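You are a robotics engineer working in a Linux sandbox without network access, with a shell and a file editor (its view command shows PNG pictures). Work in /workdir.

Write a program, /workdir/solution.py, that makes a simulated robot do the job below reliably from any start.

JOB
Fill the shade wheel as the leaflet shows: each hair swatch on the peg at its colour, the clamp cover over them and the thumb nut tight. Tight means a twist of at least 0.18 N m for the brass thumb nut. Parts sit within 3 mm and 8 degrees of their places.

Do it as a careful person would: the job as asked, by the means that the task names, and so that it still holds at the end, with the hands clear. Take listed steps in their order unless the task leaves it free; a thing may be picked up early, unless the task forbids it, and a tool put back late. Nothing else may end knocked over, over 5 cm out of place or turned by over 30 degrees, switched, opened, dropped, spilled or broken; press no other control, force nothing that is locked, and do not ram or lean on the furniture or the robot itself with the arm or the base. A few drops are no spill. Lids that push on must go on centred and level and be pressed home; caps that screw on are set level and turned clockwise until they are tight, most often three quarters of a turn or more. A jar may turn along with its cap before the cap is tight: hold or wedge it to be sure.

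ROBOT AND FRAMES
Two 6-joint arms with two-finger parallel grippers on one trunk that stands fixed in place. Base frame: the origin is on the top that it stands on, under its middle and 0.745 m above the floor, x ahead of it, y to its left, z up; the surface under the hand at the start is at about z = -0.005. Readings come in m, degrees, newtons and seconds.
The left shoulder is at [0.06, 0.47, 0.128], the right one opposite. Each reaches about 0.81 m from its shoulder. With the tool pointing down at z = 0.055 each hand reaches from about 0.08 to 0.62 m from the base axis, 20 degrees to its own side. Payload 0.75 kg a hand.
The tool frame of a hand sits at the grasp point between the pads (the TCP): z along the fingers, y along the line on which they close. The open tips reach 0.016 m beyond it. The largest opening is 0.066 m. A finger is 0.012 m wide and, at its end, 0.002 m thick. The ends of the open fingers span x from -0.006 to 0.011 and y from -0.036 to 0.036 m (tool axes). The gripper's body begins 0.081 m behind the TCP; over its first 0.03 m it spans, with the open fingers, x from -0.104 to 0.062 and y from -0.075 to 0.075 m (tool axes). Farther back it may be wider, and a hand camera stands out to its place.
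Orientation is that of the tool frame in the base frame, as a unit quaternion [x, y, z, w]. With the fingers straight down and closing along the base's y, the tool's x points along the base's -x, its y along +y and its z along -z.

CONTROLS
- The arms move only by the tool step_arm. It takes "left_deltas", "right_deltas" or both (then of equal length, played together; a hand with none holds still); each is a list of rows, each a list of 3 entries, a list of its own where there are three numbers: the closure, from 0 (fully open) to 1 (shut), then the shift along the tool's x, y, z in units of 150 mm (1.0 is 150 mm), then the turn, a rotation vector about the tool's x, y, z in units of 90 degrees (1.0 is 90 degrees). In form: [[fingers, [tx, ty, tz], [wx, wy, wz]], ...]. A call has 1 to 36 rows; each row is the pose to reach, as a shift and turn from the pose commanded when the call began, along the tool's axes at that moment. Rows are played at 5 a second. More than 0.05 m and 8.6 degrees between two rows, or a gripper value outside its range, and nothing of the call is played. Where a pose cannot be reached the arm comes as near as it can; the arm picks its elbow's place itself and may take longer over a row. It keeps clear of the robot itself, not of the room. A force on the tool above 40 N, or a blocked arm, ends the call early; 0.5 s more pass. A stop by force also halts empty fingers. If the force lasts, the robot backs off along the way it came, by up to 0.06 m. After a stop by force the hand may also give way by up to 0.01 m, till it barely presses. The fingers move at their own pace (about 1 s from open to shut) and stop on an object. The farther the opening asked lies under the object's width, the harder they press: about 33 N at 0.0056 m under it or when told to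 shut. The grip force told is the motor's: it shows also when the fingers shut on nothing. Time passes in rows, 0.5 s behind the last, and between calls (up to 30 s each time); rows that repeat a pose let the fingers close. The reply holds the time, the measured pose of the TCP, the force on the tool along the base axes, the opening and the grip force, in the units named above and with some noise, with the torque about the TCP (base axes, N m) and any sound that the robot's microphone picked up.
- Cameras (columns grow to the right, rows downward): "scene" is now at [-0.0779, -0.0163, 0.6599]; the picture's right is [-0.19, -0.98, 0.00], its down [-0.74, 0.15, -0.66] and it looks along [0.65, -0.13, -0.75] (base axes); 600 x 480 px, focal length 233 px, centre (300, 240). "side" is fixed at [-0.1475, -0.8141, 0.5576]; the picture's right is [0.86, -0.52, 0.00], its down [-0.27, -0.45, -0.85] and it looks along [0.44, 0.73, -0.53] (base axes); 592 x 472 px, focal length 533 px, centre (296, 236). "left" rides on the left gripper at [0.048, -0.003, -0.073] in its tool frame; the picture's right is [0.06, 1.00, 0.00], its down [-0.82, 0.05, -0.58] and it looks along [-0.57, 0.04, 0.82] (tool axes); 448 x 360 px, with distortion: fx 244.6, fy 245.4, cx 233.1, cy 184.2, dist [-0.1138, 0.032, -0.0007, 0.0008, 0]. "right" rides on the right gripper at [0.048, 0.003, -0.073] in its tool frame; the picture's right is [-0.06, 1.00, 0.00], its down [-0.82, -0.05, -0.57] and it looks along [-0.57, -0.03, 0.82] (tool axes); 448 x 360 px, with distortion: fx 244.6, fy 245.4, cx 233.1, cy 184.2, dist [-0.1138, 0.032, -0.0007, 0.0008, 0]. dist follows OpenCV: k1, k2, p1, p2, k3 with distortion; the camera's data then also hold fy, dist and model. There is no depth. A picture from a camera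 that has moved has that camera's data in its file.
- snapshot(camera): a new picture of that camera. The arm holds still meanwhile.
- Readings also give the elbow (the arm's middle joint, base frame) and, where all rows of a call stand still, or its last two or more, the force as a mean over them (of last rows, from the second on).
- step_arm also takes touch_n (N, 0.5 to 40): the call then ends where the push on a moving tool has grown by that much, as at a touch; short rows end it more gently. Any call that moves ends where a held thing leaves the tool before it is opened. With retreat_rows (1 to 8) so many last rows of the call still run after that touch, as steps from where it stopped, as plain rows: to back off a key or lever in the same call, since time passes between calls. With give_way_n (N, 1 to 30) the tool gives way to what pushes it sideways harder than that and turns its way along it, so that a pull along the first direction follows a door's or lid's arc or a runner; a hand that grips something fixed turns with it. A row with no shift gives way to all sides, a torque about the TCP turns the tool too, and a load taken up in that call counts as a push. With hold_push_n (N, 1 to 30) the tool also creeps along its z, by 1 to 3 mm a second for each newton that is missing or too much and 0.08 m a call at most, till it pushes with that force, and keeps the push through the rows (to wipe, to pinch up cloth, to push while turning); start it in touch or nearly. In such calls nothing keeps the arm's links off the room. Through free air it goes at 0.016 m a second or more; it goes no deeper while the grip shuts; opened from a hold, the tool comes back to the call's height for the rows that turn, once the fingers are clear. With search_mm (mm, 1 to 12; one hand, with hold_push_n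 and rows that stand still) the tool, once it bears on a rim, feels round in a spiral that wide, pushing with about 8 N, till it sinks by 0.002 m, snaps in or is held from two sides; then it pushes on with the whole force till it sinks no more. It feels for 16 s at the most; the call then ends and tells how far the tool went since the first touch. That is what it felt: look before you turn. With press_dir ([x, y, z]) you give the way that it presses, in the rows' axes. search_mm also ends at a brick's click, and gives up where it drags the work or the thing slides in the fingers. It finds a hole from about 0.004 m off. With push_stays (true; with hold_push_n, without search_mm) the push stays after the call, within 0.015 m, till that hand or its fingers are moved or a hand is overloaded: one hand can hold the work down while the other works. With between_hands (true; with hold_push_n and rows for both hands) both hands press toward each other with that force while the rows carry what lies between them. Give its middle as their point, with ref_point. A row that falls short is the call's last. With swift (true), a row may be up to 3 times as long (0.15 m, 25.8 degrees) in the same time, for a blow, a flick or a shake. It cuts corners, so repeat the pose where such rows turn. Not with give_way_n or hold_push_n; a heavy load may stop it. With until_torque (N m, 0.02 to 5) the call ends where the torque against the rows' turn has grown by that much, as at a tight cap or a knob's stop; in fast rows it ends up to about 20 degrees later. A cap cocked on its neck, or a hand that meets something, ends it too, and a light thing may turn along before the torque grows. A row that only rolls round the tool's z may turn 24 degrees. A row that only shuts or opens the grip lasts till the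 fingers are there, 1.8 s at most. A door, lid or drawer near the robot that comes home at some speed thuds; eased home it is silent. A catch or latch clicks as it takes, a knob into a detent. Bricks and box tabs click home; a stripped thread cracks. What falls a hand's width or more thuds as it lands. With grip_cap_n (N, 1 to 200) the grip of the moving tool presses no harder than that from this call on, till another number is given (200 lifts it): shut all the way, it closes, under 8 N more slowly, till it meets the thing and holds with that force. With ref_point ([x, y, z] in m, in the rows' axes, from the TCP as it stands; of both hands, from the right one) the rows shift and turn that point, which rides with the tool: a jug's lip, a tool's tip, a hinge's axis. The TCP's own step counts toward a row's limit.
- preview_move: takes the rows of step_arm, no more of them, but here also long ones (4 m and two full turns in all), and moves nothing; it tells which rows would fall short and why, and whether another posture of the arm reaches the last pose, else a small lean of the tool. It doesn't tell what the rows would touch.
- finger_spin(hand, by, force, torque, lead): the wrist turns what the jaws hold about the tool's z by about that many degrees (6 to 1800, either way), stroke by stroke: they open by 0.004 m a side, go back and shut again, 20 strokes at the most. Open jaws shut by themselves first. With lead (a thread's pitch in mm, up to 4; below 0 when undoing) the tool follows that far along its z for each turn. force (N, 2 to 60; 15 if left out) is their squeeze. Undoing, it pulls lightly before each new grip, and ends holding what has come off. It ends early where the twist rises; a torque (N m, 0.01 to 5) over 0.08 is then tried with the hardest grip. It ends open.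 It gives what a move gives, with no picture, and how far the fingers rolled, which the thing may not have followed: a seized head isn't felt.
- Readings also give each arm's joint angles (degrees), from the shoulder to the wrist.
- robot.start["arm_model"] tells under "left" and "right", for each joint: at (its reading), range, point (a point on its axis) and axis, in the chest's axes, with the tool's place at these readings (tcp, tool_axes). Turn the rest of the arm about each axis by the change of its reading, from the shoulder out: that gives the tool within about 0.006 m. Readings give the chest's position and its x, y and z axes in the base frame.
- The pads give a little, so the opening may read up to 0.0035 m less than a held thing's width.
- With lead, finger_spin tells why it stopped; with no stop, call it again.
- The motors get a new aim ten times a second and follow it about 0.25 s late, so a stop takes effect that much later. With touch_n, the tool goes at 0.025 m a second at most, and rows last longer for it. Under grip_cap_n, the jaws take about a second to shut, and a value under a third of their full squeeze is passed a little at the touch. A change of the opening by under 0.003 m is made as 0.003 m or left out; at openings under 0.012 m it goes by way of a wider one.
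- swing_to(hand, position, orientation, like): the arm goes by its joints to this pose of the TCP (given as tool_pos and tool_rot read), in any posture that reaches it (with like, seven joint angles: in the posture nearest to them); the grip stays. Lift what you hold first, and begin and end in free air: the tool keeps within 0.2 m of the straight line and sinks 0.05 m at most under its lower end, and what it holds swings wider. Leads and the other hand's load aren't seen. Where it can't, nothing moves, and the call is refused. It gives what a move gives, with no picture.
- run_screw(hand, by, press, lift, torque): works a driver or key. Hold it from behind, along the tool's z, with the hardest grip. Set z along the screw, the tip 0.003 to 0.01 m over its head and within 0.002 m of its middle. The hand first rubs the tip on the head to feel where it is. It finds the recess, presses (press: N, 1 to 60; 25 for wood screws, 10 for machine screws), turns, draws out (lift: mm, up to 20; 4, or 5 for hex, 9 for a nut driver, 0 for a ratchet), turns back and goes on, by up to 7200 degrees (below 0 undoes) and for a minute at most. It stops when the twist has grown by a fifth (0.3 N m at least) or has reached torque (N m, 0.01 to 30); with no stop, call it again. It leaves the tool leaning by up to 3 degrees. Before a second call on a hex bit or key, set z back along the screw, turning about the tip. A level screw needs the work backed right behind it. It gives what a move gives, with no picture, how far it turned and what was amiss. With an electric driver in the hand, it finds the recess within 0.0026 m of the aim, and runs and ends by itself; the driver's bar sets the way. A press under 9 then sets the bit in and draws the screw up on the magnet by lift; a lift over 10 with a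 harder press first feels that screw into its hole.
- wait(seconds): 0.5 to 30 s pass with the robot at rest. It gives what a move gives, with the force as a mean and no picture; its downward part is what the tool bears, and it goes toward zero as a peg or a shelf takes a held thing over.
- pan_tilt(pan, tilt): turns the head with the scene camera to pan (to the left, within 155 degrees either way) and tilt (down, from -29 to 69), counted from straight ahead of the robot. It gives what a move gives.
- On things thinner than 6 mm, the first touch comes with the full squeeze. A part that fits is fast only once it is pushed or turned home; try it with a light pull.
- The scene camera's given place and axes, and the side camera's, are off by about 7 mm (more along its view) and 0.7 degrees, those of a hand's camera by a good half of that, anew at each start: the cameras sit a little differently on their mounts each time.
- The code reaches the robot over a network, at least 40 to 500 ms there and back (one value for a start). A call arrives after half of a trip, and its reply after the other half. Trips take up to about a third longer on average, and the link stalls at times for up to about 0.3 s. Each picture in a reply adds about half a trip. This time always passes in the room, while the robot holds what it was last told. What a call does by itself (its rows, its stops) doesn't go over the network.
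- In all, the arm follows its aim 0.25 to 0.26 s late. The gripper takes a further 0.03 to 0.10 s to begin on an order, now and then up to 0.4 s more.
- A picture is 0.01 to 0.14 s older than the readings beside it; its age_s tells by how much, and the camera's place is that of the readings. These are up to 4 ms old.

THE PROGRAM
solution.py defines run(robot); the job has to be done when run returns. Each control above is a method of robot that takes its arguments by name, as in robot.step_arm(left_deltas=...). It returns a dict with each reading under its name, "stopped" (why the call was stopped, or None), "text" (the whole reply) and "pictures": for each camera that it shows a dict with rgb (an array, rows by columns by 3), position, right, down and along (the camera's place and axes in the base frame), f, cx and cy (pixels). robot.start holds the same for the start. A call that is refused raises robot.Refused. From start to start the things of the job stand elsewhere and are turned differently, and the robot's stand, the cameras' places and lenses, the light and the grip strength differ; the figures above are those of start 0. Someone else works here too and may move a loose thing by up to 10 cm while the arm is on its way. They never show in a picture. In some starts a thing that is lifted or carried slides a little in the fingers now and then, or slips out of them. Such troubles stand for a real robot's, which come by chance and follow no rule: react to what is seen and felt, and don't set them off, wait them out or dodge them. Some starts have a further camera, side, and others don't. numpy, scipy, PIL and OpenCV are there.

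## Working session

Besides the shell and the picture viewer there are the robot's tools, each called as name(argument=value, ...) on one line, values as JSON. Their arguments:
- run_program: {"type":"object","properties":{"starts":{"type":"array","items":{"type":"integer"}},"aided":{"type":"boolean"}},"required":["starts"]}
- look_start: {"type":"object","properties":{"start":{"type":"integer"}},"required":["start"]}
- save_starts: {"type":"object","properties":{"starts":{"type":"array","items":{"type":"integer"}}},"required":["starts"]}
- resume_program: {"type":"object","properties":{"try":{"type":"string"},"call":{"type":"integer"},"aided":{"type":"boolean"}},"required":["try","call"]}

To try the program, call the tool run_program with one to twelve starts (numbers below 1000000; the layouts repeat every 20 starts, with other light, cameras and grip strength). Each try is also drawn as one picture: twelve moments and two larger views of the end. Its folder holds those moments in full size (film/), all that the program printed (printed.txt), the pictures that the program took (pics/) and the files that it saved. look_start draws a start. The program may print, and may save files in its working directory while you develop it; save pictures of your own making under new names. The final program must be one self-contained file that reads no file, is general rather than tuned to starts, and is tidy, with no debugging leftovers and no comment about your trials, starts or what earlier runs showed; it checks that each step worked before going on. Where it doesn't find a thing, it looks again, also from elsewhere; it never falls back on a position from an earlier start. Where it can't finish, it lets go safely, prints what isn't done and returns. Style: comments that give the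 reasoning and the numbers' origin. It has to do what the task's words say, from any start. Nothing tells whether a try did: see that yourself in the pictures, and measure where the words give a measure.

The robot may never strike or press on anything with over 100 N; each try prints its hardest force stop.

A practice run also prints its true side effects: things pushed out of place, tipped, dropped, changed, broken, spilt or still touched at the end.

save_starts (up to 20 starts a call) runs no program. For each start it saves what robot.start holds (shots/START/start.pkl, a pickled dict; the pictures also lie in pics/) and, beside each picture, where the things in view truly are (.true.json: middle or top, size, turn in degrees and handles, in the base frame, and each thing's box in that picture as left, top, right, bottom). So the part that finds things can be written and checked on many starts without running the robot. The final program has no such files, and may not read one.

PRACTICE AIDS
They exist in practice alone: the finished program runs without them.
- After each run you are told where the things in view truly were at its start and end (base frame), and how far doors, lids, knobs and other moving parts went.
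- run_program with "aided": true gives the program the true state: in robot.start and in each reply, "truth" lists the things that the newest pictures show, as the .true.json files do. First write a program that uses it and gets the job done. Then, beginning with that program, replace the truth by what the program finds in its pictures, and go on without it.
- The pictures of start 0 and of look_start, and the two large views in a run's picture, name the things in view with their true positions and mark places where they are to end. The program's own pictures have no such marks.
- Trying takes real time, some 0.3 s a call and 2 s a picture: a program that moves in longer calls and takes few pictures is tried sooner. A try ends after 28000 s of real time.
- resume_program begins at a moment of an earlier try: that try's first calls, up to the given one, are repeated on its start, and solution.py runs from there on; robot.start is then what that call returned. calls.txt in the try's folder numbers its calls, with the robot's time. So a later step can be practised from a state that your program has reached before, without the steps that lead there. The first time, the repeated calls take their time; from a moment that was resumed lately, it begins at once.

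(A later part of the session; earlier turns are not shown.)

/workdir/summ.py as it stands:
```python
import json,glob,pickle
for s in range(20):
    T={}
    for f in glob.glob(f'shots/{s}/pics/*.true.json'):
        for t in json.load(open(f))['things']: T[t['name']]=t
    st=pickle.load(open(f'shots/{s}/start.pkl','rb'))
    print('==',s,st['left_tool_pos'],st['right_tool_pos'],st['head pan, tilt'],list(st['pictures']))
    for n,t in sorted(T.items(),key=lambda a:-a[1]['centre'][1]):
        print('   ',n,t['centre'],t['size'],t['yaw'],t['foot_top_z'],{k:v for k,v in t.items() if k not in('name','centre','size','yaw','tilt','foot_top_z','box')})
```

View /workdir/v/a.png

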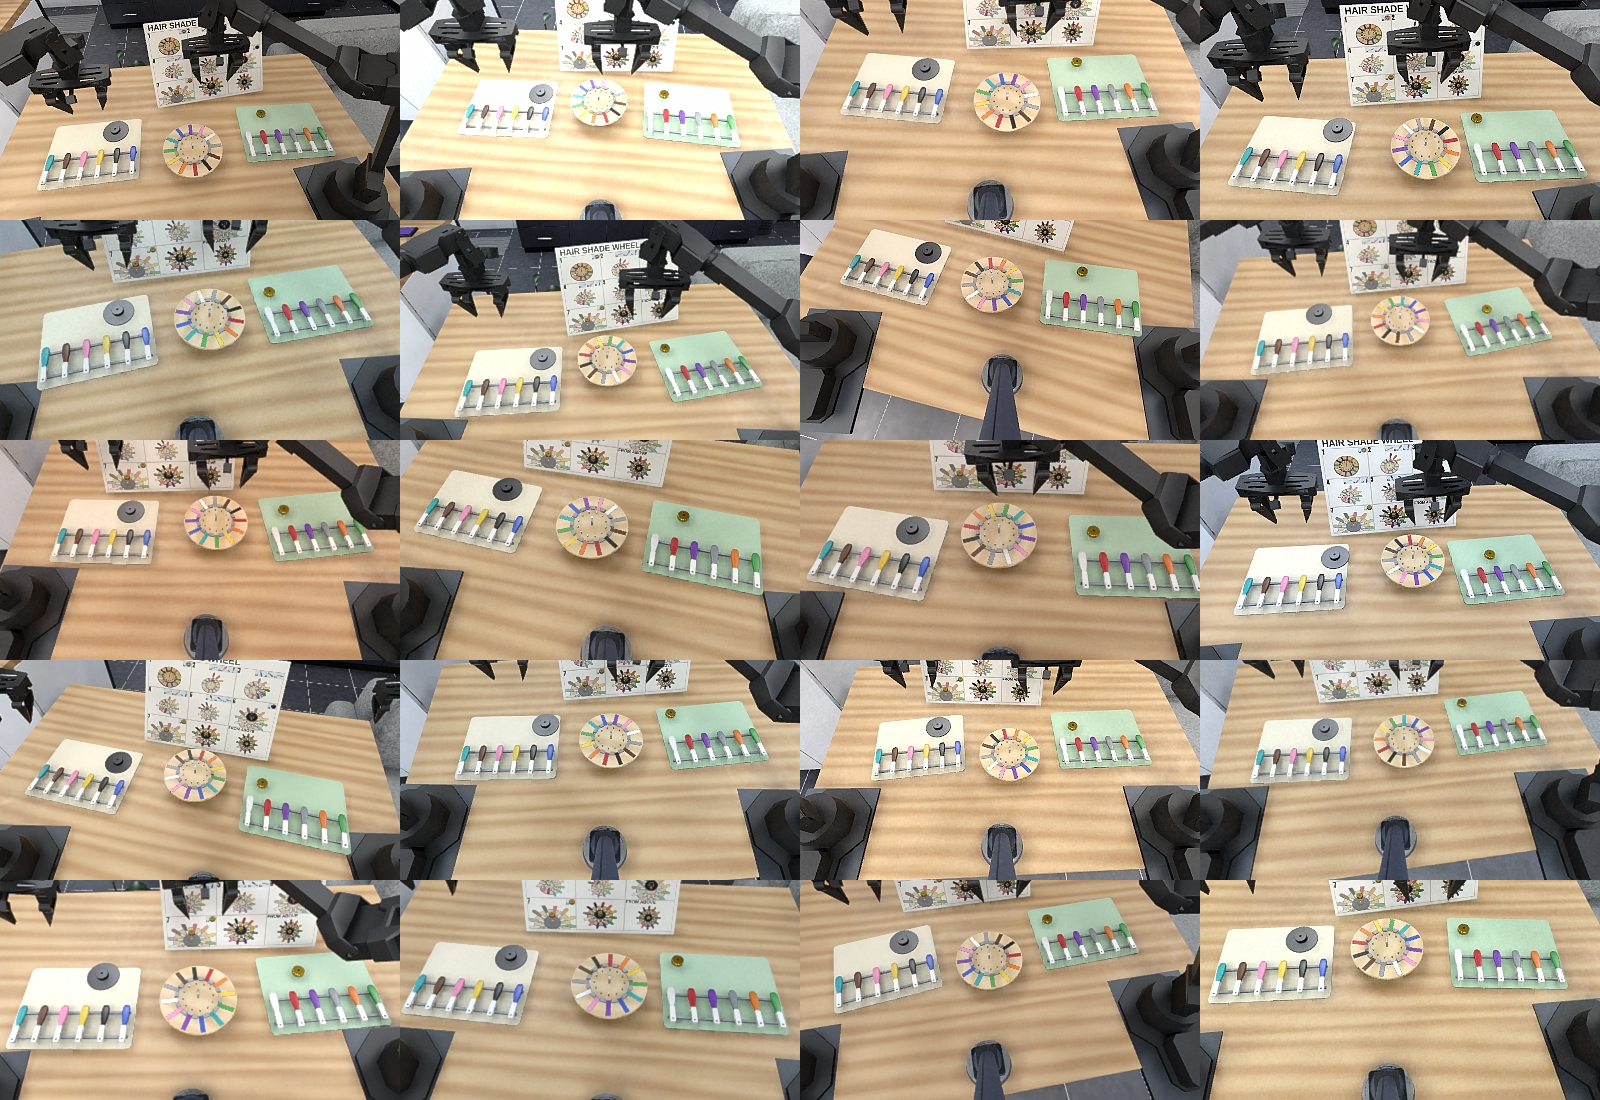

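View /workdir/v/b.png

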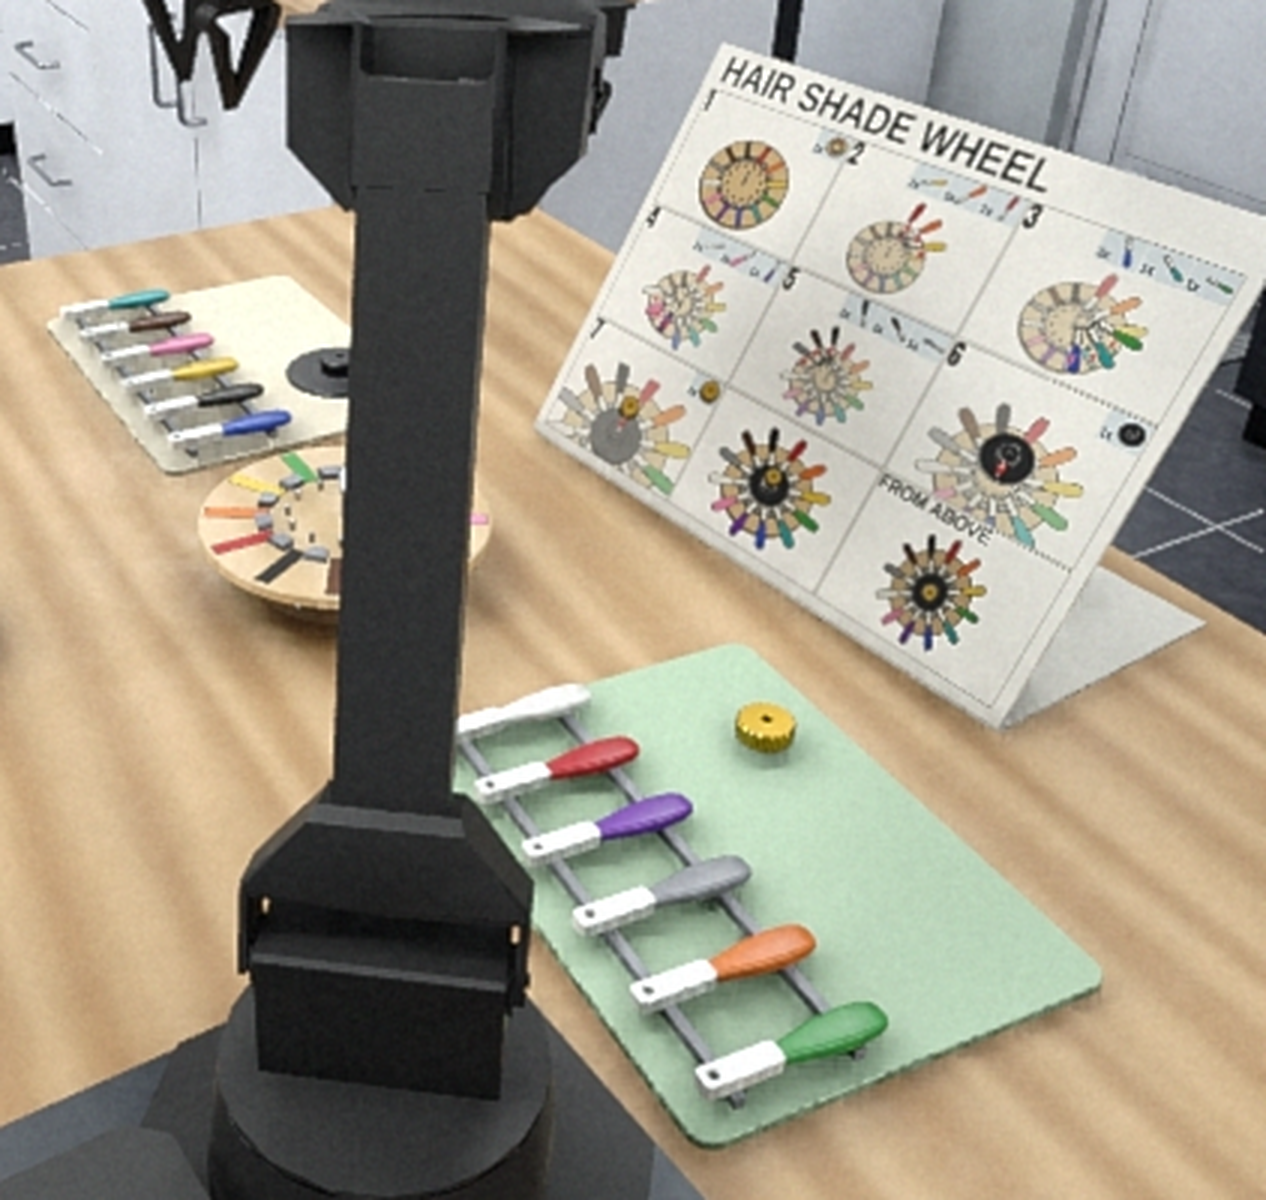

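```bash
cd /workdir; python3 summ.py | grep -E "==|stand|cover|nut|teal|blue|white|green|leaflet" | awk '{$1=$1};1' | sed 's/hair swatch//; s/\[0.094, 0.02, 0.008\]//; s/{}//' | grep -E "==|stand|leaflet" | cut -c1-150; python3 summ.py | grep -E "teal|green h" | cut -c1-80 | awk '{print $1,$4,$5,$10}' | paste - - 
```

```text
== 0 [0.3067, 0.1778, 0.2518] [0.3286, -0.1327, 0.2738] [-11.2, 48.6] ['scene', 'right', 'left', 'side']
shade wheel stand [0.273, -0.068, 0.034] [0.184, 0.184, 0.078] 86.0 [-0.005, 0.073] 
== 1 [0.2823, 0.215, 0.2891] [0.2849, -0.057, 0.2619] [-3.2, 54.5] ['scene', 'right', 'left', 'side']
shade wheel stand [0.352, -0.015, 0.035] [0.184, 0.184, 0.078] 104.0 [-0.004, 0.074] 
== 2 [0.305, 0.1798, 0.2946] [0.3336, -0.1188, 0.2321] [-4.9, 60.0] ['scene', 'right', 'left', 'side']
shade wheel stand [0.261, -0.065, 0.037] [0.184, 0.184, 0.078] 67.0 [-0.002, 0.076] 
shade wheel leaflet [0.572, -0.171, 0.131] [0.42, 0.193, 0.265] -93.0 [-0.002, 0.264] 
== 3 [0.31, 0.1716, 0.2819] [0.3374, -0.1091, 0.2601] [-6.8, 48.5] ['scene', 'right', 'left', 'side']
shade wheel stand [0.309, -0.118, 0.031] [0.184, 0.184, 0.078] -176.0 [-0.008, 0.07] 
== 4 [0.3188, 0.1554, 0.2342] [0.3428, -0.0908, 0.2341] [-3.5, 58.5] ['scene', 'right', 'left', 'side']
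shade wheel stand [0.292, -0.049, 0.039] [0.184, 0.184, 0.078] 165.0 [0.0, 0.078] 
== 5 [0.357, 0.2951, 0.2328] [0.3405, -0.0991, 0.258] [1.9, 46.8] ['scene', 'right', 'left', 'side']
shade wheel stand [0.353, -0.014, 0.036] [0.184, 0.184, 0.078] -8.0 [-0.003, 0.075] 
== 6 [0.3449, 0.4898, 0.2769] [0.3958, -0.4693, 0.2046] [3.1, 68.0] ['scene', 'right', 'left', 'side']
shade wheel stand [0.26, 0.042, 0.035] [0.184, 0.184, 0.078] -82.0 [-0.004, 0.074] 
== 7 [0.3597, 0.2141, 0.2297] [0.3488, -0.0609, 0.2273] [-1.1, 55.9] ['scene', 'right', 'left', 'side']
shade wheel stand [0.347, -0.013, 0.034] [0.184, 0.184, 0.078] 23.0 [-0.005, 0.073] 
== 8 [0.3332, 0.2541, 0.2341] [0.2899, -0.0182, 0.2319] [3.0, 60.5] ['scene', 'right', 'left', 'side']
shade wheel stand [0.317, -0.013, 0.038] [0.184, 0.184, 0.078] -176.0 [-0.001, 0.077] 
== 9 [0.3029, 0.3475, 0.3329] [0.3961, -0.4697, 0.2043] [4.4, 60.2] ['scene', 'right', 'left', 'side']
shade wheel stand [0.301, 0.055, 0.03] [0.184, 0.184, 0.078] 107.0 [-0.009, 0.069] 
== 10 [0.3094, 0.2828, 0.3393] [0.29, -0.0094, 0.2245] [1.1, 58.3] ['scene', 'right', 'left', 'side']
shade wheel stand [0.315, 0.013, 0.03] [0.184, 0.184, 0.078] -12.0 [-0.009, 0.069] 
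shade wheel leaflet [0.573, -0.008, 0.124] [0.42, 0.193, 0.265] -91.0 [-0.009, 0.257] 
== 11 [0.3603, 0.2133, 0.2334] [0.337, -0.1081, 0.2327] [-4.5, 49.9] ['scene', 'right', 'left', 'side']
shade wheel stand [0.36, -0.078, 0.038] [0.184, 0.184, 0.078] -89.0 [-0.001, 0.077] 
== 12 [0.3148, 0.4326, 0.2647] [0.3951, -0.4699, 0.2042] [1.3, 52.6] ['scene', 'right', 'left', 'side']
shade wheel stand [0.323, 0.03, 0.034] [0.184, 0.184, 0.078] -105.0 [-0.005, 0.073] 
== 13 [0.3514, 0.2279, 0.2347] [0.3498, -0.0574, 0.2323] [1.2, 61.2] ['scene', 'right', 'left', 'side']
shade wheel stand [0.299, -0.014, 0.039] [0.184, 0.184, 0.078] 78.0 [0.0, 0.078] 
== 14 [0.3634, 0.208, 0.2261] [0.3394, -0.0999, 0.2255] [0.0, 62.5] ['scene', 'right', 'left', 'side']
shade wheel stand [0.265, -0.026, 0.031] [0.184, 0.184, 0.078] -79.0 [-0.008, 0.07] 
== 15 [0.3491, 0.2321, 0.2535] [0.3474, -0.0705, 0.2271] [-3.0, 63.9] ['scene', 'right', 'left', 'side']
shade wheel stand [0.279, -0.04, 0.033] [0.184, 0.184, 0.078] 26.0 [-0.006, 0.072] 
== 16 [0.3472, 0.2904, 0.2314] [0.3515, -0.0469, 0.2286] [-4.3, 57.3] ['scene', 'right', 'left', 'side']
shade wheel stand [0.256, -0.028, 0.036] [0.184, 0.184, 0.078] -116.0 [-0.003, 0.075] 
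shade wheel leaflet [0.523, -0.16, 0.13] [0.42, 0.193, 0.265] -92.0 [-0.003, 0.262] 
== 17 [0.2857, 0.3064, 0.3295] [0.3954, -0.47, 0.2038] [5.1, 56.5] ['scene', 'right', 'left', 'side']
shade wheel stand [0.305, 0.016, 0.038] [0.184, 0.184, 0.078] -88.0 [-0.001, 0.077] 
== 18 [0.3585, 0.2161, 0.2345] [0.2803, -0.0744, 0.2716] [-9.4, 62.7] ['scene', 'right', 'left', 'side']
shade wheel stand [0.272, -0.044, 0.039] [0.184, 0.184, 0.078] 178.0 [0.0, 0.078] 
== 19 [0.2805, 0.217, 0.312] [0.2757, -0.0915, 0.2749] [-6.2, 60.8] ['scene', 'right', 'left', 'side']
shade wheel stand [0.34, -0.025, 0.035] [0.184, 0.184, 0.078] -14.0 [-0.004, 0.074] 
teal [0.3, 0.368, -4.0	green [0.242, -0.506, -7.0
teal [0.335, 0.411, -6.0	green [0.238, -0.421, -11.0
teal [0.331, 0.377, -11.0	green [0.252, -0.476, -2.0
teal [0.334, 0.364, -13.0	green [0.244, -0.508, -5.0
teal [0.203, 0.362, 9.0	green [0.309, -0.463, 7.0
teal [0.233, 0.392, 5.0	green [0.348, -0.456, 12.0
teal [0.309, 0.486, -13.0	green [0.191, -0.374, -6.0
teal [0.24, 0.402, 6.0	green [0.347, -0.464, 12.0
teal [0.239, 0.434, 2.0	green [0.316, -0.441, 10.0
teal [0.328, 0.505, -10.0	green [0.217, -0.35, -9.0
teal [0.251, 0.438, -9.0	green [0.236, -0.436, 0.0
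teal [0.299, 0.387, -1.0	green [0.293, -0.474, 2.0
teal [0.316, 0.502, -12.0	green [0.168, -0.367, -12.0
teal [0.239, 0.412, 2.0	green [0.313, -0.449, 7.0
teal [0.252, 0.386, 7.0	green [0.296, -0.451, 2.0
teal [0.238, 0.4, -1.0	green [0.316, -0.473, 5.0
teal [0.231, 0.398, -4.0	green [0.229, -0.464, 1.0
teal [0.258, 0.487, -1.0	green [0.284, -0.387, 1.0
teal [0.255, 0.368, 7.0	green [0.298, -0.469, 2.0
teal [0.298, 0.39, -2.0	green [0.258, -0.452, -7.0
```

look_start(start=6)

```text
time_s: 0.0
left_tool_pos: [0.3449, 0.4898, 0.2769]
left_tool_rot: [0.0, 1.0, 0.001, -0.004]
left_contact_force: [-0.6, -0.4, -1.0]
left_ft_torque: [0.03, -0.05, 0.0]
left_opening: 0.066
left_finger_force: 0.0
left_joint angles: [-3.8, -13.0, 0.0, 94.8, -0.2, 98.8, -3.9]
left_elbow: [0.05, 0.4691, 0.4339]
right_tool_pos: [0.3958, -0.4693, 0.2046]
right_tool_rot: [0.0, 1.0, 0.0, -0.004]
right_contact_force: [0.5, -0.6, -0.5]
right_ft_torque: [0.01, 0.0, -0.04]
right_opening: 0.066
right_finger_force: 0.1
right_joint angles: [0.1, -3.9, 0.0, 99.1, 0.0, 85.3, 0.1]
right_elbow: [0.0991, -0.4699, 0.431]
chest position: [-0.0001, -0.0, 0.1279]
chest axes: [[1.0, 0.0, 0.0], [0.0, 1.0, 0.0], [0.0, 0.0, 1.0]]
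head pan, tilt: [3.1, 68.0]
pictures: runs/002_start6/pics/000_scene.png, runs/002_start6/pics/000_right.png, runs/002_start6/pics/000_left.png, runs/002_start6/pics/000_side.png
```

```bash
cd /workdir; python3 -c "
from PIL import Image
im=Image.new('RGB',(592*3,472*2))
for i,s in enumerate([5,6,9,11,12,17]):
    a=Image.open(f'shots/{s}/pics/000_side.png')
    im.paste(a,((i%3)*592,(i//3)*472))
im.save('v/a.png')
im=Image.new('RGB',(448*4,360*3))
for i,s in enumerate([1,5,8,10,11,19]):
  for j,h in enumerate(['right','left']):
    a=Image.open(f'shots/{s}/pics/000_{h}.png');k=2*i+j
    im.paste(a,((k%4)*448,(k//4)*360))
im.save('v/b.png')
"
```

```text
(no output)
```

View /workdir/v/a.png

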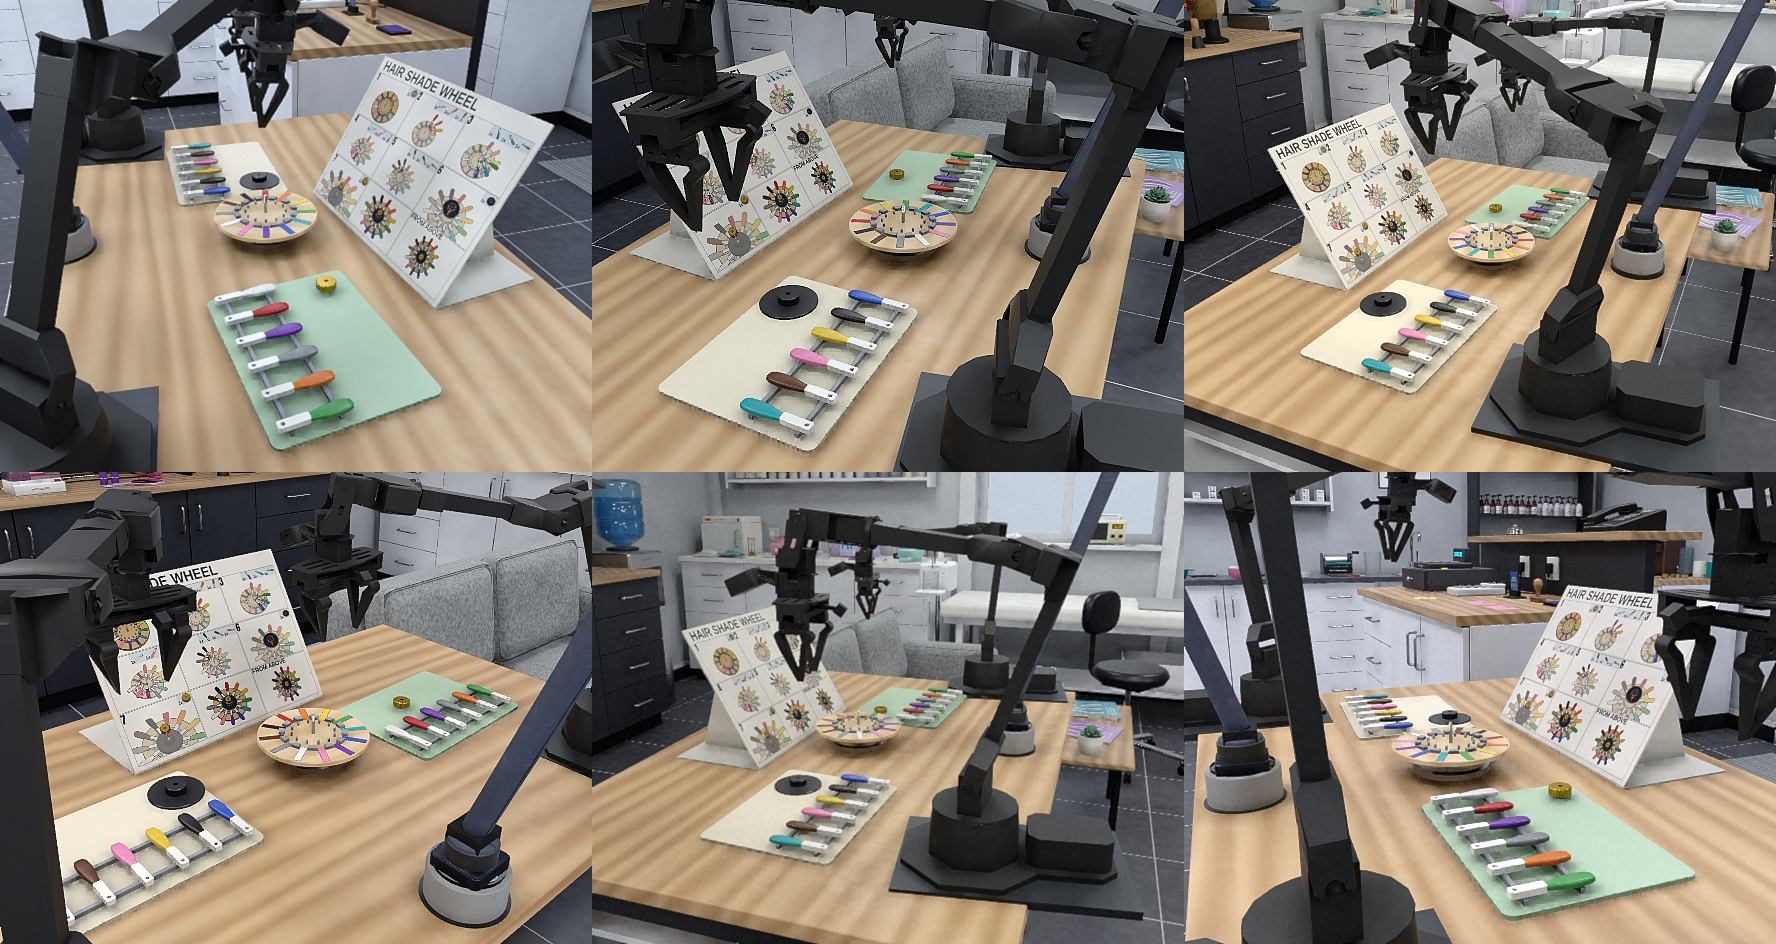

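View /workdir/v/b.png

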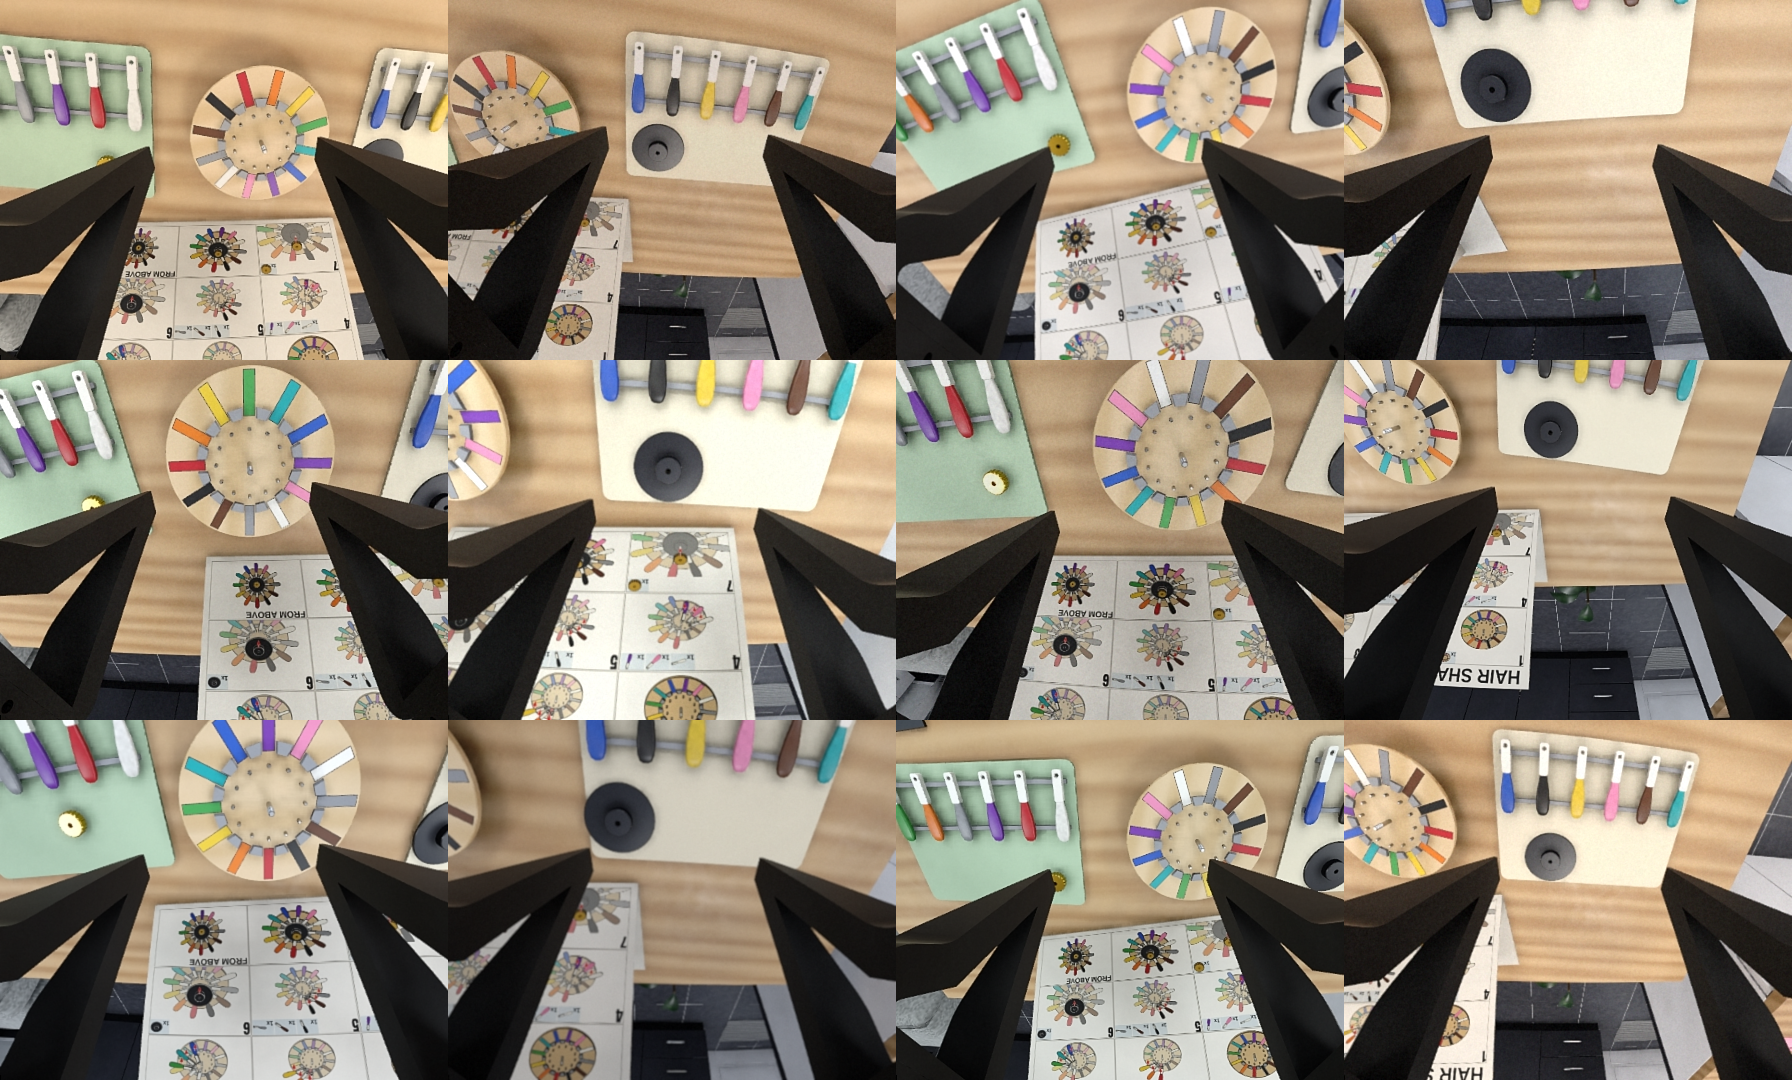

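```bash
cd /workdir; cat > solution.py <<'E'
import numpy as np, pickle, os, time
from scipy.spatial.transform import Rotation as Rot

def down(yaw, tilt=0):
    # tool -x points along yaw
    R0=np.array([[-1,0,0],[0,1,0],[0,0,-1.]])
    return Rot.from_euler('z',yaw,degrees=True).as_matrix()@R0@Rot.from_euler('y',tilt,degrees=True).as_matrix()
LOG=[]
class B:
    def __init__(s,robot):
        s.r=robot; s.last=robot.start; s.g={'left':0,'right':0}
    def pose(s,h):
        return np.array(s.last[h+'_tool_pos']),Rot.from_quat(s.last[h+'_tool_rot']).as_matrix()
    def go(s,h,p,R,**k):
        p0,R0=s.pose(h)
        d=R0.T@(np.array(p)-p0); w=Rot.from_matrix(R0.T@R).as_rotvec(degrees=True)
        n=int(max(2,np.ceil(np.linalg.norm(d)/0.03),np.ceil(np.linalg.norm(w)/8)))
        rows=[[s.g[h],list(d*i/n/0.15),list(w*i/n/90)] for i in range(1,n+1)]
        t=time.time()
        s.last=s.r.step_arm(**{h+'_deltas':rows},**k)
        p1,R1=s.pose(h)
        print('go',h,np.round(p,4),'err',np.round((p1-p)*1000,1),np.round(Rot.from_matrix(R1@R.T).as_rotvec(degrees=True),2),s.last['stopped'],s.last[h+'_joint angles'],s.last[h+'_contact_force'],list(s.last['pictures']),round(time.time()-t,2))
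    def snap(s,c,tag):
        t=time.time()
        r=s.r.snapshot(camera=c)
        LOG.append((tag,c,r,{k:v for k,v in s.last.items() if k!='pictures'}))
        print('snap',tag,round(time.time()-t,2))
        return r
def run(robot):
    print(os.getcwd(),os.listdir('.'),dir(robot))
    b=B(robot)
    T={t['name']:t for t in robot.start['truth']['things']} if isinstance(robot.start['truth'],dict) else {t['name']:t for t in robot.start['truth']}
    print(robot.start['truth'])
    W=np.array(T['shade wheel stand']['centre'])
    b.go('left',[0.3,0.3,0.2],down(0))
    print(b.last['text'])
    b.go('right',[W[0]+0.02,W[1],0.16],down(0,20))
    r=b.snap('right','wheel_top'); print(r['text'],r.keys())
    b.go('right',[W[0]+0.02,W[1],0.11],down(0,10)); b.snap('right','w1')
    b.go('right',[W[0]-0.04,W[1],0.075],down(0,0)); b.snap('right','w2')
    b.go('right',[W[0]-0.04,W[1],0.075],down(0,0)); b.snap('right','w2')
    b.go('right',[W[0]+0.06,W[1],0.11],down(0,0))
    b.go('right',[W[0]+0.06,W[1],0.075],down(0,0)); b.snap('right','w3')
    b.go('right',[W[0],W[1]-0.06,0.12],down(90,-20))
    b.go('right',[W[0],W[1]-0.05,0.075],down(90,-20)); b.snap('right','w4')
    b.go('right',[W[0],W[1]-0.14,0.075],down(90,-35)); b.snap('right','w5')
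    b.go('right',[W[0],W[1]-0.2,0.15],down(0,0))
    S=np.array(T['red hair swatch']['centre'])
    b.go('right',S+[0,0,0.06],down(-7,0)); b.snap('right','s1')
    b.go('right',S+[-0.01,0,0.035],down(-7,0)); b.snap('right','s2')
    b.go('right',S+[0,0,0.06],down(83,-20)); 
    b.go('right',S+[0,0,0.04],down(83,-20)); b.snap('right','s3')
    S=np.array(T['brass thumb nut']['centre'])
    b.go('right',S+[0,0,0.08],down(30,0)); 
    b.go('right',S+[0,0,0.035],down(30,0)); b.snap('right','n1')
    b.go('right',S+[-0.05,0,0.2],down(0,0));
    S=np.array(T['clamp cover']['centre'])
    b.go('left',S+[0,0,0.08],down(-30,0)); b.snap('left','c0')
    b.go('left',S+[0,0,0.04],down(-30,0)); b.snap('left','c1')
    b.go('left',S+[-0.03,0.02,0.04],down(-30,-30)); b.snap('left','c2')
    b.go('left',[0.3,0.3,0.2],down(0))
    for y in (-0.2,-0.1,0.0):
        b.go('right',[0.42,y,0.2],down(0,-25)); b.snap('right','leaf')
    pickle.dump(LOG,open('log.pkl','wb'))
E
```

```text
(no output)
```

run_program(starts=[0], aided=true)

```text
start 0: the program ran to its end; ended at 47 s after 42 calls; force stops 0; side effects: none; picture: runs/003_start0/film.png
truly, at the start (base frame, m): shade wheel stand middle [0.273, -0.068, 0.034], turned 86.0 degrees; red hair swatch middle [0.265, -0.307, 0.012], turned -7.0 degrees; orange hair swatch middle [0.247, -0.456, 0.012], turned -7.0 degrees; yellow hair swatch middle [0.29, 0.218, 0.012], turned -4.0 degrees; green hair swatch middle [0.242, -0.506, 0.012], turned -7.0 degrees; teal hair swatch middle [0.3, 0.368, 0.012], turned -4.0 degrees; blue hair swatch middle [0.284, 0.119, 0.012], turned -4.0 degrees; purple hair swatch middle [0.259, -0.357, 0.012], turned -7.0 degrees; pink hair swatch middle [0.293, 0.268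, 0.012], turned -4.0 degrees; white hair swatch middle [0.27, -0.258, 0.012], turned -7.0 degrees; grey hair swatch middle [0.253, -0.407, 0.012], turned -7.0 degrees; brown hair swatch middle [0.296, 0.318, 0.012], turned -4.0 degrees; black hair swatch middle [0.287, 0.168, 0.012], turned -4.0 degrees; clamp cover middle [0.407, 0.176, 0.009], turned -94.0 degrees; brass thumb nut middle [0.381, -0.336, 0.009], turned -97.0 degrees; cream parts board middle [0.345, 0.24, 0.001], turned -94.0 degrees
truly, at the end (base frame, m): shade wheel stand middle [0.273, -0.068, 0.034], turned 86.0 degrees; red hair swatch middle [0.265, -0.307, 0.012], turned -7.0 degrees; orange hair swatch middle [0.247, -0.456, 0.012], turned -7.0 degrees; yellow hair swatch middle [0.29, 0.218, 0.012], turned -4.0 degrees; green hair swatch middle [0.242, -0.506, 0.012], turned -7.0 degrees; teal hair swatch middle [0.3, 0.368, 0.012], turned -4.0 degrees; blue hair swatch middle [0.284, 0.119, 0.012], turned -4.0 degrees; purple hair swatch middle [0.259, -0.357, 0.012], turned -7.0 degrees; pink hair swatch middle [0.293, 0.268, 0.012], turned -4.0 degrees; white hair swatch middle [0.27, -0.258, 0.012], turned -7.0 degrees; grey hair swatch middle [0.253, -0.407, 0.012], turned -7.0 degrees; brown hair swatch middle [0.296, 0.318, 0.012], turned -4.0 degrees; black hair swatch middle [0.287, 0.168, 0.012], turned -4.0 degrees; clamp cover middle [0.407, 0.176, 0.009], turned -94.0 degrees; brass thumb nut middle [0.381, -0.336, 0.009], turned -97.0 degrees; cream parts board middle [0.345, 0.24, 0.001], turned -94.0 degrees
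-47.5] [2.0, 1.7, 7.0] [] 0.62
snap w4 0.77
go right [ 0.273 -0.208  0.075] err [ 1.   1.8 -9.2] [-0.79  0.72  0.4 ] None [35.0, -3.6, 0.0, 135.4, 48.9, 38.4, -92.0] [11.0, 8.9, -4.8] [] 0.78
snap w5 0.62
go right [ 0.273 -0.268  0.15 ] err [-6.2 -4.8  2.6] [ 1.03 -0.46  0.46] None [43.3, -12.4, 0.0, 118.2, 0.5, 73.2, 42.6] [-8.3, -7.4, -7.6] [] 1.75
go right [ 0.265 -0.307  0.072] err [4.4 5.1 5.6] [ 0.2  -0.47 -0.22] None [38.8, -9.2, 0.0, 130.6, 0.0, 58.1, 45.9] [1.8, 2.2, 6.5] [] 0.69
snap s1 0.53
go right [ 0.255 -0.307  0.047] err [ 1.1 -2.2 -0.1] [ 0.21 -0.36 -0.45] None [39.4, -7.9, 0.0, 136.4, 0.0, 51.2, 46.9] [2.0, 0.7, 7.9] [] 0.62
snap s2 0.56
go right [ 0.265 -0.307  0.072] err [-4.8 -1.6 -7.4] [-0.98  1.49 -0.16] None [26.3, -15.3, 0.0, 142.1, 22.9, 45.9, -71.2] [-4.3, 0.7, -6.3] [] 1.75
go right [ 0.265 -0.307  0.052] err [4.5 2.1 7.1] [ 0.65 -1.16  0.3 ] None [25.6, -13.9, 0.0, 142.6, 25.7, 42.0, -75.8] [2.6, 1.6, 7.2] [] 0.61
snap s3 0.58
go right [ 0.381 -0.336  0.089] err [-4.9 -2.8 -6.6] [0.01 0.83 0.27] None [22.4, 4.0, 0.0, 114.1, 0.3, 62.7, -8.1] [-13.1, -4.0, -2.8] [] 1.25
go right [ 0.381 -0.336  0.044] err [4.2 1.4 5.2] [ 0.04 -0.58 -0.34] None [22.7, 8.3, 0.0, 115.7, -0.1, 55.6, -7.0] [3.3, 1.2, 6.2] [] 0.79
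snap n1 0.5
go right [ 0.331 -0.336  0.209] err [  1.4  -0.9 -13.7] [-0.69  1.38  0.11] None [26.1, -9.1, 0.0, 106.5, 0.0, 84.2, 26.0] [0.0, -0.8, -9.6] [] 1.1
go left [0.407 0.176 0.089] err [-1.2  5.5  6.2] [-0.48 -0.46  0.57] None [39.8, 20.8, 0.0, 87.1, 0.0, 71.4, 10.3] [-10.2, 9.9, -1.2] [] 1.15
snap c0 0.65
go left [0.407 0.176 0.049] err [ 2.7 -5.   4. ] [-0.54 -0.69 -0.13] None [40.6, 25.5, 0.0, 88.2, -0.1, 65.6, 10.4] [1.6, -1.3, 6.4] [] 0.63
snap c1 0.45
go left [0.377 0.196 0.049] err [ -1.    2.  -12.9] [ 1.59  1.76 -0.09] None [43.9, 8.9, 0.0, 123.5, -18.5, 21.8, 29.2] [10.0, -8.3, -5.6] [] 0.84
snap c2 0.64
go left [0.3 0.3 0.2] err [-3.3  4.3 -4.3] [-0.46 -0.46 -0.69] None [34.9, -13.2, 0.0, 110.6, 0.2, 82.1, 34.1] [1.0, -2.4, -8.3] [] 1.24
go right [ 0.42 -0.2   0.2 ] err [-4.6 -4.7 10.8] [-0.09 -0.18 -0.14] None [44.5, 4.1, 0.0, 91.9, -19.0, 66.8, 49.5] [-10.4, -11.2, -5.7] [] 1.22
snap leaf 0.55
go right [ 0.42 -0.1   0.2 ] err [ 2.2  0.3 -0.5] [-0.02 -0.54  0.11] None [53.3, 20.8, 0.0, 70.8, -21.1, 73.6, 56.5] [-11.2, -17.5, -7.1] [] 0.92
snap leaf 0.51
go right [0.42 0.   0.2 ] err [2.4 2.1 0.4] [ 0.14 -0.07 -0.09] None [59.5, 48.6, 0.0, 22.0, -21.4, 95.6, 54.9] [-12.7, -23.1, -8.9] [] 0.94
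snap leaf 0.67
```

```bash
cd /workdir; ls runs/003_start0 runs/003_start0/*/; cut -c1-600 runs/003_start0/printed.txt | head -70; cat runs/003_start0/calls.txt | head
```

```text
runs/003_start0:
calls.txt
film
film.png
log.pkl
pics
printed.txt
solution.py

runs/003_start0/film/:
00_0s.png
01_5s.png
02_11s.png
03_11s.png
04_17s.png
05_23s.png
06_30s.png
07_36s.png
08_41s.png
09_41s.png
10_47s.png
11_47s.png

runs/003_start0/pics/:
000_left.json
000_left.png
000_right.json
000_right.png
000_scene.json
000_scene.png
000_side.json
000_side.png
003_right.json
003_right.png
005_right.json
005_right.png
008_right.json
008_right.png
010_right.json
010_right.png
014_right.json
014_right.png
017_right.json
017_right.png
020_right.json
020_right.png
023_right.json
023_right.png
026_right.json
026_right.png
029_right.json
029_right.png
033_right.json
033_right.png
037_left.json
037_left.png
039_left.json
039_left.png
041_left.json
041_left.png
045_right.json
045_right.png
047_right.json
047_right.png
050_right.json
050_right.png
/workdir/runs/003_start0 ['.link', 'solution.py', 'printed.txt', 'pics'] ['Refused', '__class__', '__copy__', '__deepcopy__', '__delattr__', '__dict__', '__dir__', '__doc__', '__eq__', '__firstlineno__', '__format__', '__ge__', '__getattr__', '__getattribute__', '__getstate__', '__gt__', '__hash__', '__init__', '__init_subclass__', '__le__', '__lt__', '__module__', '__ne__', '__new__', '__reduce__', '__reduce_ex__', '__repr__', '__setattr__', '__sizeof__', '__static_attributes__', '__str__', '__subclasshook__', '__weakref__', '_answer', '_n', 'start']
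[{'name': 'shade wheel stand', 'centre': [0.273, -0.068, 0.034], 'size': [0.184, 0.184, 0.078], 'yaw': 86.0, 'tilt': 0, 'foot_top_z': [-0.005, 0.073]}, {'name': 'red hair swatch', 'centre': [0.265, -0.307, 0.012], 'size': [0.094, 0.02, 0.008], 'yaw': -7.0, 'tilt': 0, 'foot_top_z': [0.008, 0.016]}, {'name': 'orange hair swatch', 'centre': [0.247, -0.456, 0.012], 'size': [0.094, 0.02, 0.008], 'yaw': -7.0, 'tilt': 0, 'foot_top_z': [0.008, 0.016]}, {'name': 'yellow hair swatch', 'centre': [0.29, 0.218, 0.012], 'size': [0.094, 0.02, 0.008], 'yaw': -4.0, 'tilt': 0, 'foot_top_z': [0.008, 0.016]}, {'n
go left [0.3 0.3 0.2] err [ 2.  -3.3 -1.8] [0.46 0.57 0.  ] None [35.6, -10.7, 0.0, 107.6, 0.0, 83.9, 35.6] [10.7, -8.7, 4.2] [] 0.99
time_s: 1.6
left_tool_pos: [0.302, 0.2967, 0.1982]
left_tool_rot: [0.0, 1.0, 0.004, -0.005]
left_contact_force: [10.7, -8.7, 4.2]
left_ft_torque: [0.14, 0.23, 0.03]
left_opening: 0.066
left_finger_force: 0.0
left_joint angles: [35.6, -10.7, 0.0, 107.6, 0.0, 83.9, 35.6]
left_elbow: [0.062, 0.468, 0.4342]
right_tool_pos: [0.3286, -0.1327, 0.2738]
right_tool_rot: [-0.002, 1.0, -0.005, -0.004]
right_contact_force: [-0.1, -1.5, -1.7]
right_ft_torque: [0.09, -0.05, 0.02]
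right_opening: 0.066
right_finger_force: 0.2
right_joint angles: [51.4, 16.8, 0.0, 58.6, 0.0, 105.4, 51.3]
right_elbow: [0.15, -0.3581, 0.398]
left joints allow a turn about the tool's z of: [210.0, -140.0]
chest position: [0.0001, -0.0001, 0.1282]
chest axes: [[1.0, 0.0, 0.0], [0.0, 1.0, 0.0], [0.0, 0.0, 1.0]]
head pan, tilt: [-11.2, 48.6]
go right [ 0.293 -0.068  0.16 ] err [ 1.5 -2.   3.7] [-0.11 -0.66  0.02] None [53.1, 29.8, 0.0, 61.4, 15.6, 100.4, 54.2] [-7.6, -10.7, -1.1] [] 0.95
snap wheel_top 0.65
taken dict_keys(['stopped', 'text', 'taken', 'truth', 'pictures'])
go right [ 0.293 -0.068  0.11 ] err [ -1.2   3.  -14. ] [-0.93  1.71 -0.15] None [56.3, 29.3, 0.0, 74.0, 9.3, 84.1, 54.9] [13.5, 19.2, 0.5] [] 0.7
snap w1 0.53
go right [ 0.233 -0.068  0.075] err [ 2.1 -0.8  1. ] [-0.23 -0.34  0.  ] None [66.6, 20.3, 0.0, 91.8, -0.5, 67.9, 66.7] [7.6, 17.4, -0.9] [] 0.82
snap w2 0.49
go right [ 0.233 -0.068  0.075] err [ 0.  -0.1  0. ] [ 0.   -0.69  0.11] None [67.0, 20.2, 0.0, 92.2, -0.7, 67.3, 67.1] [8.3, 16.8, -0.7] [] 0.67
snap w2 0.47
go right [ 0.333 -0.068  0.11 ] err [-4.4 -0.7 11.2] [ 1.15 -0.57  0.  ] None [56.1, 25.4, 0.0, 74.6, 0.3, 78.6, 56.0] [-12.1, -16.4, -4.6] [] 0.94
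go right [ 0.333 -0.068  0.075] err [2.1 2.8 6.1] [ 0.8   0.11 -0.11] None [55.6, 29.1, 0.0, 76.4, 0.6, 73.9, 55.4] [2.3, 4.6, 6.2] [] 0.61
snap w3 0.62
go right [ 0.273 -0.128  0.12 ] err [ -0.6  -1.8 -13.3] [-1.44  0.84 -0.1 ] None [52.2, 3.7, 0.0, 111.4, 15.2, 51.5, -45.7] [9.1, 13.2, 0.5] [] 1.75
go right [ 0.273 -0.118  0.075] err [ 1.7  0.6 13.2] [ 1.11 -0.91  0.  ] None [53.0, 5.8, 0.0, 113.3, 16.9, 44.6, -47.5] [2.0, 1.7, 7.0] [] 0.62
snap w4 0.77
go right [ 0.273 -0.208  0.075] err [ 1.   1.8 -9.2] [-0.79  0.72  0.4 ] None [35.0, -3.6, 0.0, 135.4, 48.9, 38.4, -92.0] [11.0, 8.9, -4.8] [] 0.78
snap w5 0.62
go right [ 0.273 -0.268  0.15 ] err [-6.2 -4.8  2.6] [ 1.03 -0.46  0.46] None [43.3, -12.4, 0.0, 118.2, 0.5, 73.2, 42.6] [-8.3, -7.4, -7.6] [] 1.75
go right [ 0.265 -0.307  0.072] err [4.4 5.1 5.6] [ 0.2  -0.47 -0.22] None [38.8, -9.2, 0.0, 130.6, 0.0, 58.1, 45.9] [1.8, 2.2, 6.5] [] 0.69
snap s1 0.53
go right [ 0.255 -0.307  0.047] err [ 1.1 -2.2 -0.1] [ 0.21 -0.36 -0.45] None [39.4, -7.9, 0.0, 136.4, 0.0, 51.2, 46.9] [2.0, 0.7, 7.9] [] 0.62
snap s2 0.56
go right [ 0.265 -0.307  0.072] err [-4.8 -1.6 -7.4] [-0.98  1.49 -0.16] None [26.3, -15.3, 0.0, 142.1, 22.9, 45.9, -71.2] [-4.3, 0.7, -6.3] [] 1.75
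go right [ 0.265 -0.307  0.052] err [4.5 2.1 7.1] [ 0.65 -1.16  0.3 ] None [25.6, -13.9, 0.0, 142.6, 25.7, 42.0, -75.8] [2.6, 1.6, 7.2] [] 0.61
snap s3 0.58
go right [ 0.381 -0.336  0.089] err [-4.9 -2.8 -6.6] [0.01 0.83 0.27] None [22.4, 4.0, 0.0, 114.1, 0.3, 62.7, -8.1] [-13.1, -4.0, -2.8] [] 1.25
go right [ 0.381 -0.336  0.044] err [4.2 1.4 5.2] [ 0.04 -0.58 -0.34] None [22.7, 8.3, 0.0, 115.7, -0.1, 55.6, -7.0] [3.3, 1.2, 6.2] [] 0.79
snap n1 0.5
go right [ 0.331 -0.336  0.209] err [  1.4  -0.9 -13.7] [-0.69  1.38  0.11] None [26.1, -9.1, 0.0, 106.5, 0.0, 84.2, 26.0] [0.0, -0.8, -9.6] [] 1.1
go left [0.407 0.176 0.089] err [-1.2  5.5  6.2] [-0.48 -0.46  0.57] None [39.8, 20.8, 0.0, 87.1, 0.0, 71.4, 10.3] [-10.2, 9.9, -1.2] [] 1.15
snap c0 0.65
go left [0.407 0.176 0.049] err [ 2.7 -5.   4. ] [-0.54 -0.69 -0.13] None [40.6, 25.5, 0.0, 88.2, -0.1, 65.6, 10.4] [1.6, -1.3, 6.4] [] 0.63
snap c1 0.45
go left [0.377 0.196 0.049] err [ -1.    2.  -12.9] [ 1.59  1.76 -0.09] None [43.9, 8.9, 0.0, 123.5, -18.5, 21.8, 29.2] [10.0, -8.3, -5.6] [] 0.84
snap c2 0.64
go left [0.3 0.3 0.2] err [-3.3  4.3 -4.3] [-0.46 -0.46 -0.69] None [34.9, -13.2, 0.0, 110.6, 0.2, 82.1, 34.1] [1.0, -2.4, -8.3] [] 1.24
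go right [ 0.42 -0.2   0.2 ] err [-4.6 -4.7 10.8] [-0.09 -0.18 -0.14] None [44.5, 4.1, 0.0, 91.9, -19.0, 66.8, 49.5] [-10.4, -11.2, -5.7] [] 1.22
snap leaf 0.55
go right [ 0.42 -0.1   0.2 ] err [ 2.2  0.3 -0.5] [-0.02 -0.54  0.11] None [53.3, 20.8, 0.0, 70.8, -21.1, 73.6, 56.5] [-11.2, -17.5, -7.1] [] 0.92
snap leaf 0.51
go right [0.42 0.   0.2 ] err [2.4 2.1 0.4] [ 0.14 -0.07 -0.09] None [59.5, 48.6, 0.0, 22.0, -21.4, 95.6, 54.9] [-12.7, -23.1, -8.9] [] 0.94
snap leaf 0.67
1 1.6 s step_arm
2 3.3 s step_arm
3 3.7 s snapshot
4 4.8 s step_arm
5 5.1 s snapshot
6 6.5 s step_arm
7 6.7 s snapshot
8 7.8 s step_arm
9 8.0 s snapshot
10 9.7 s step_arm
```

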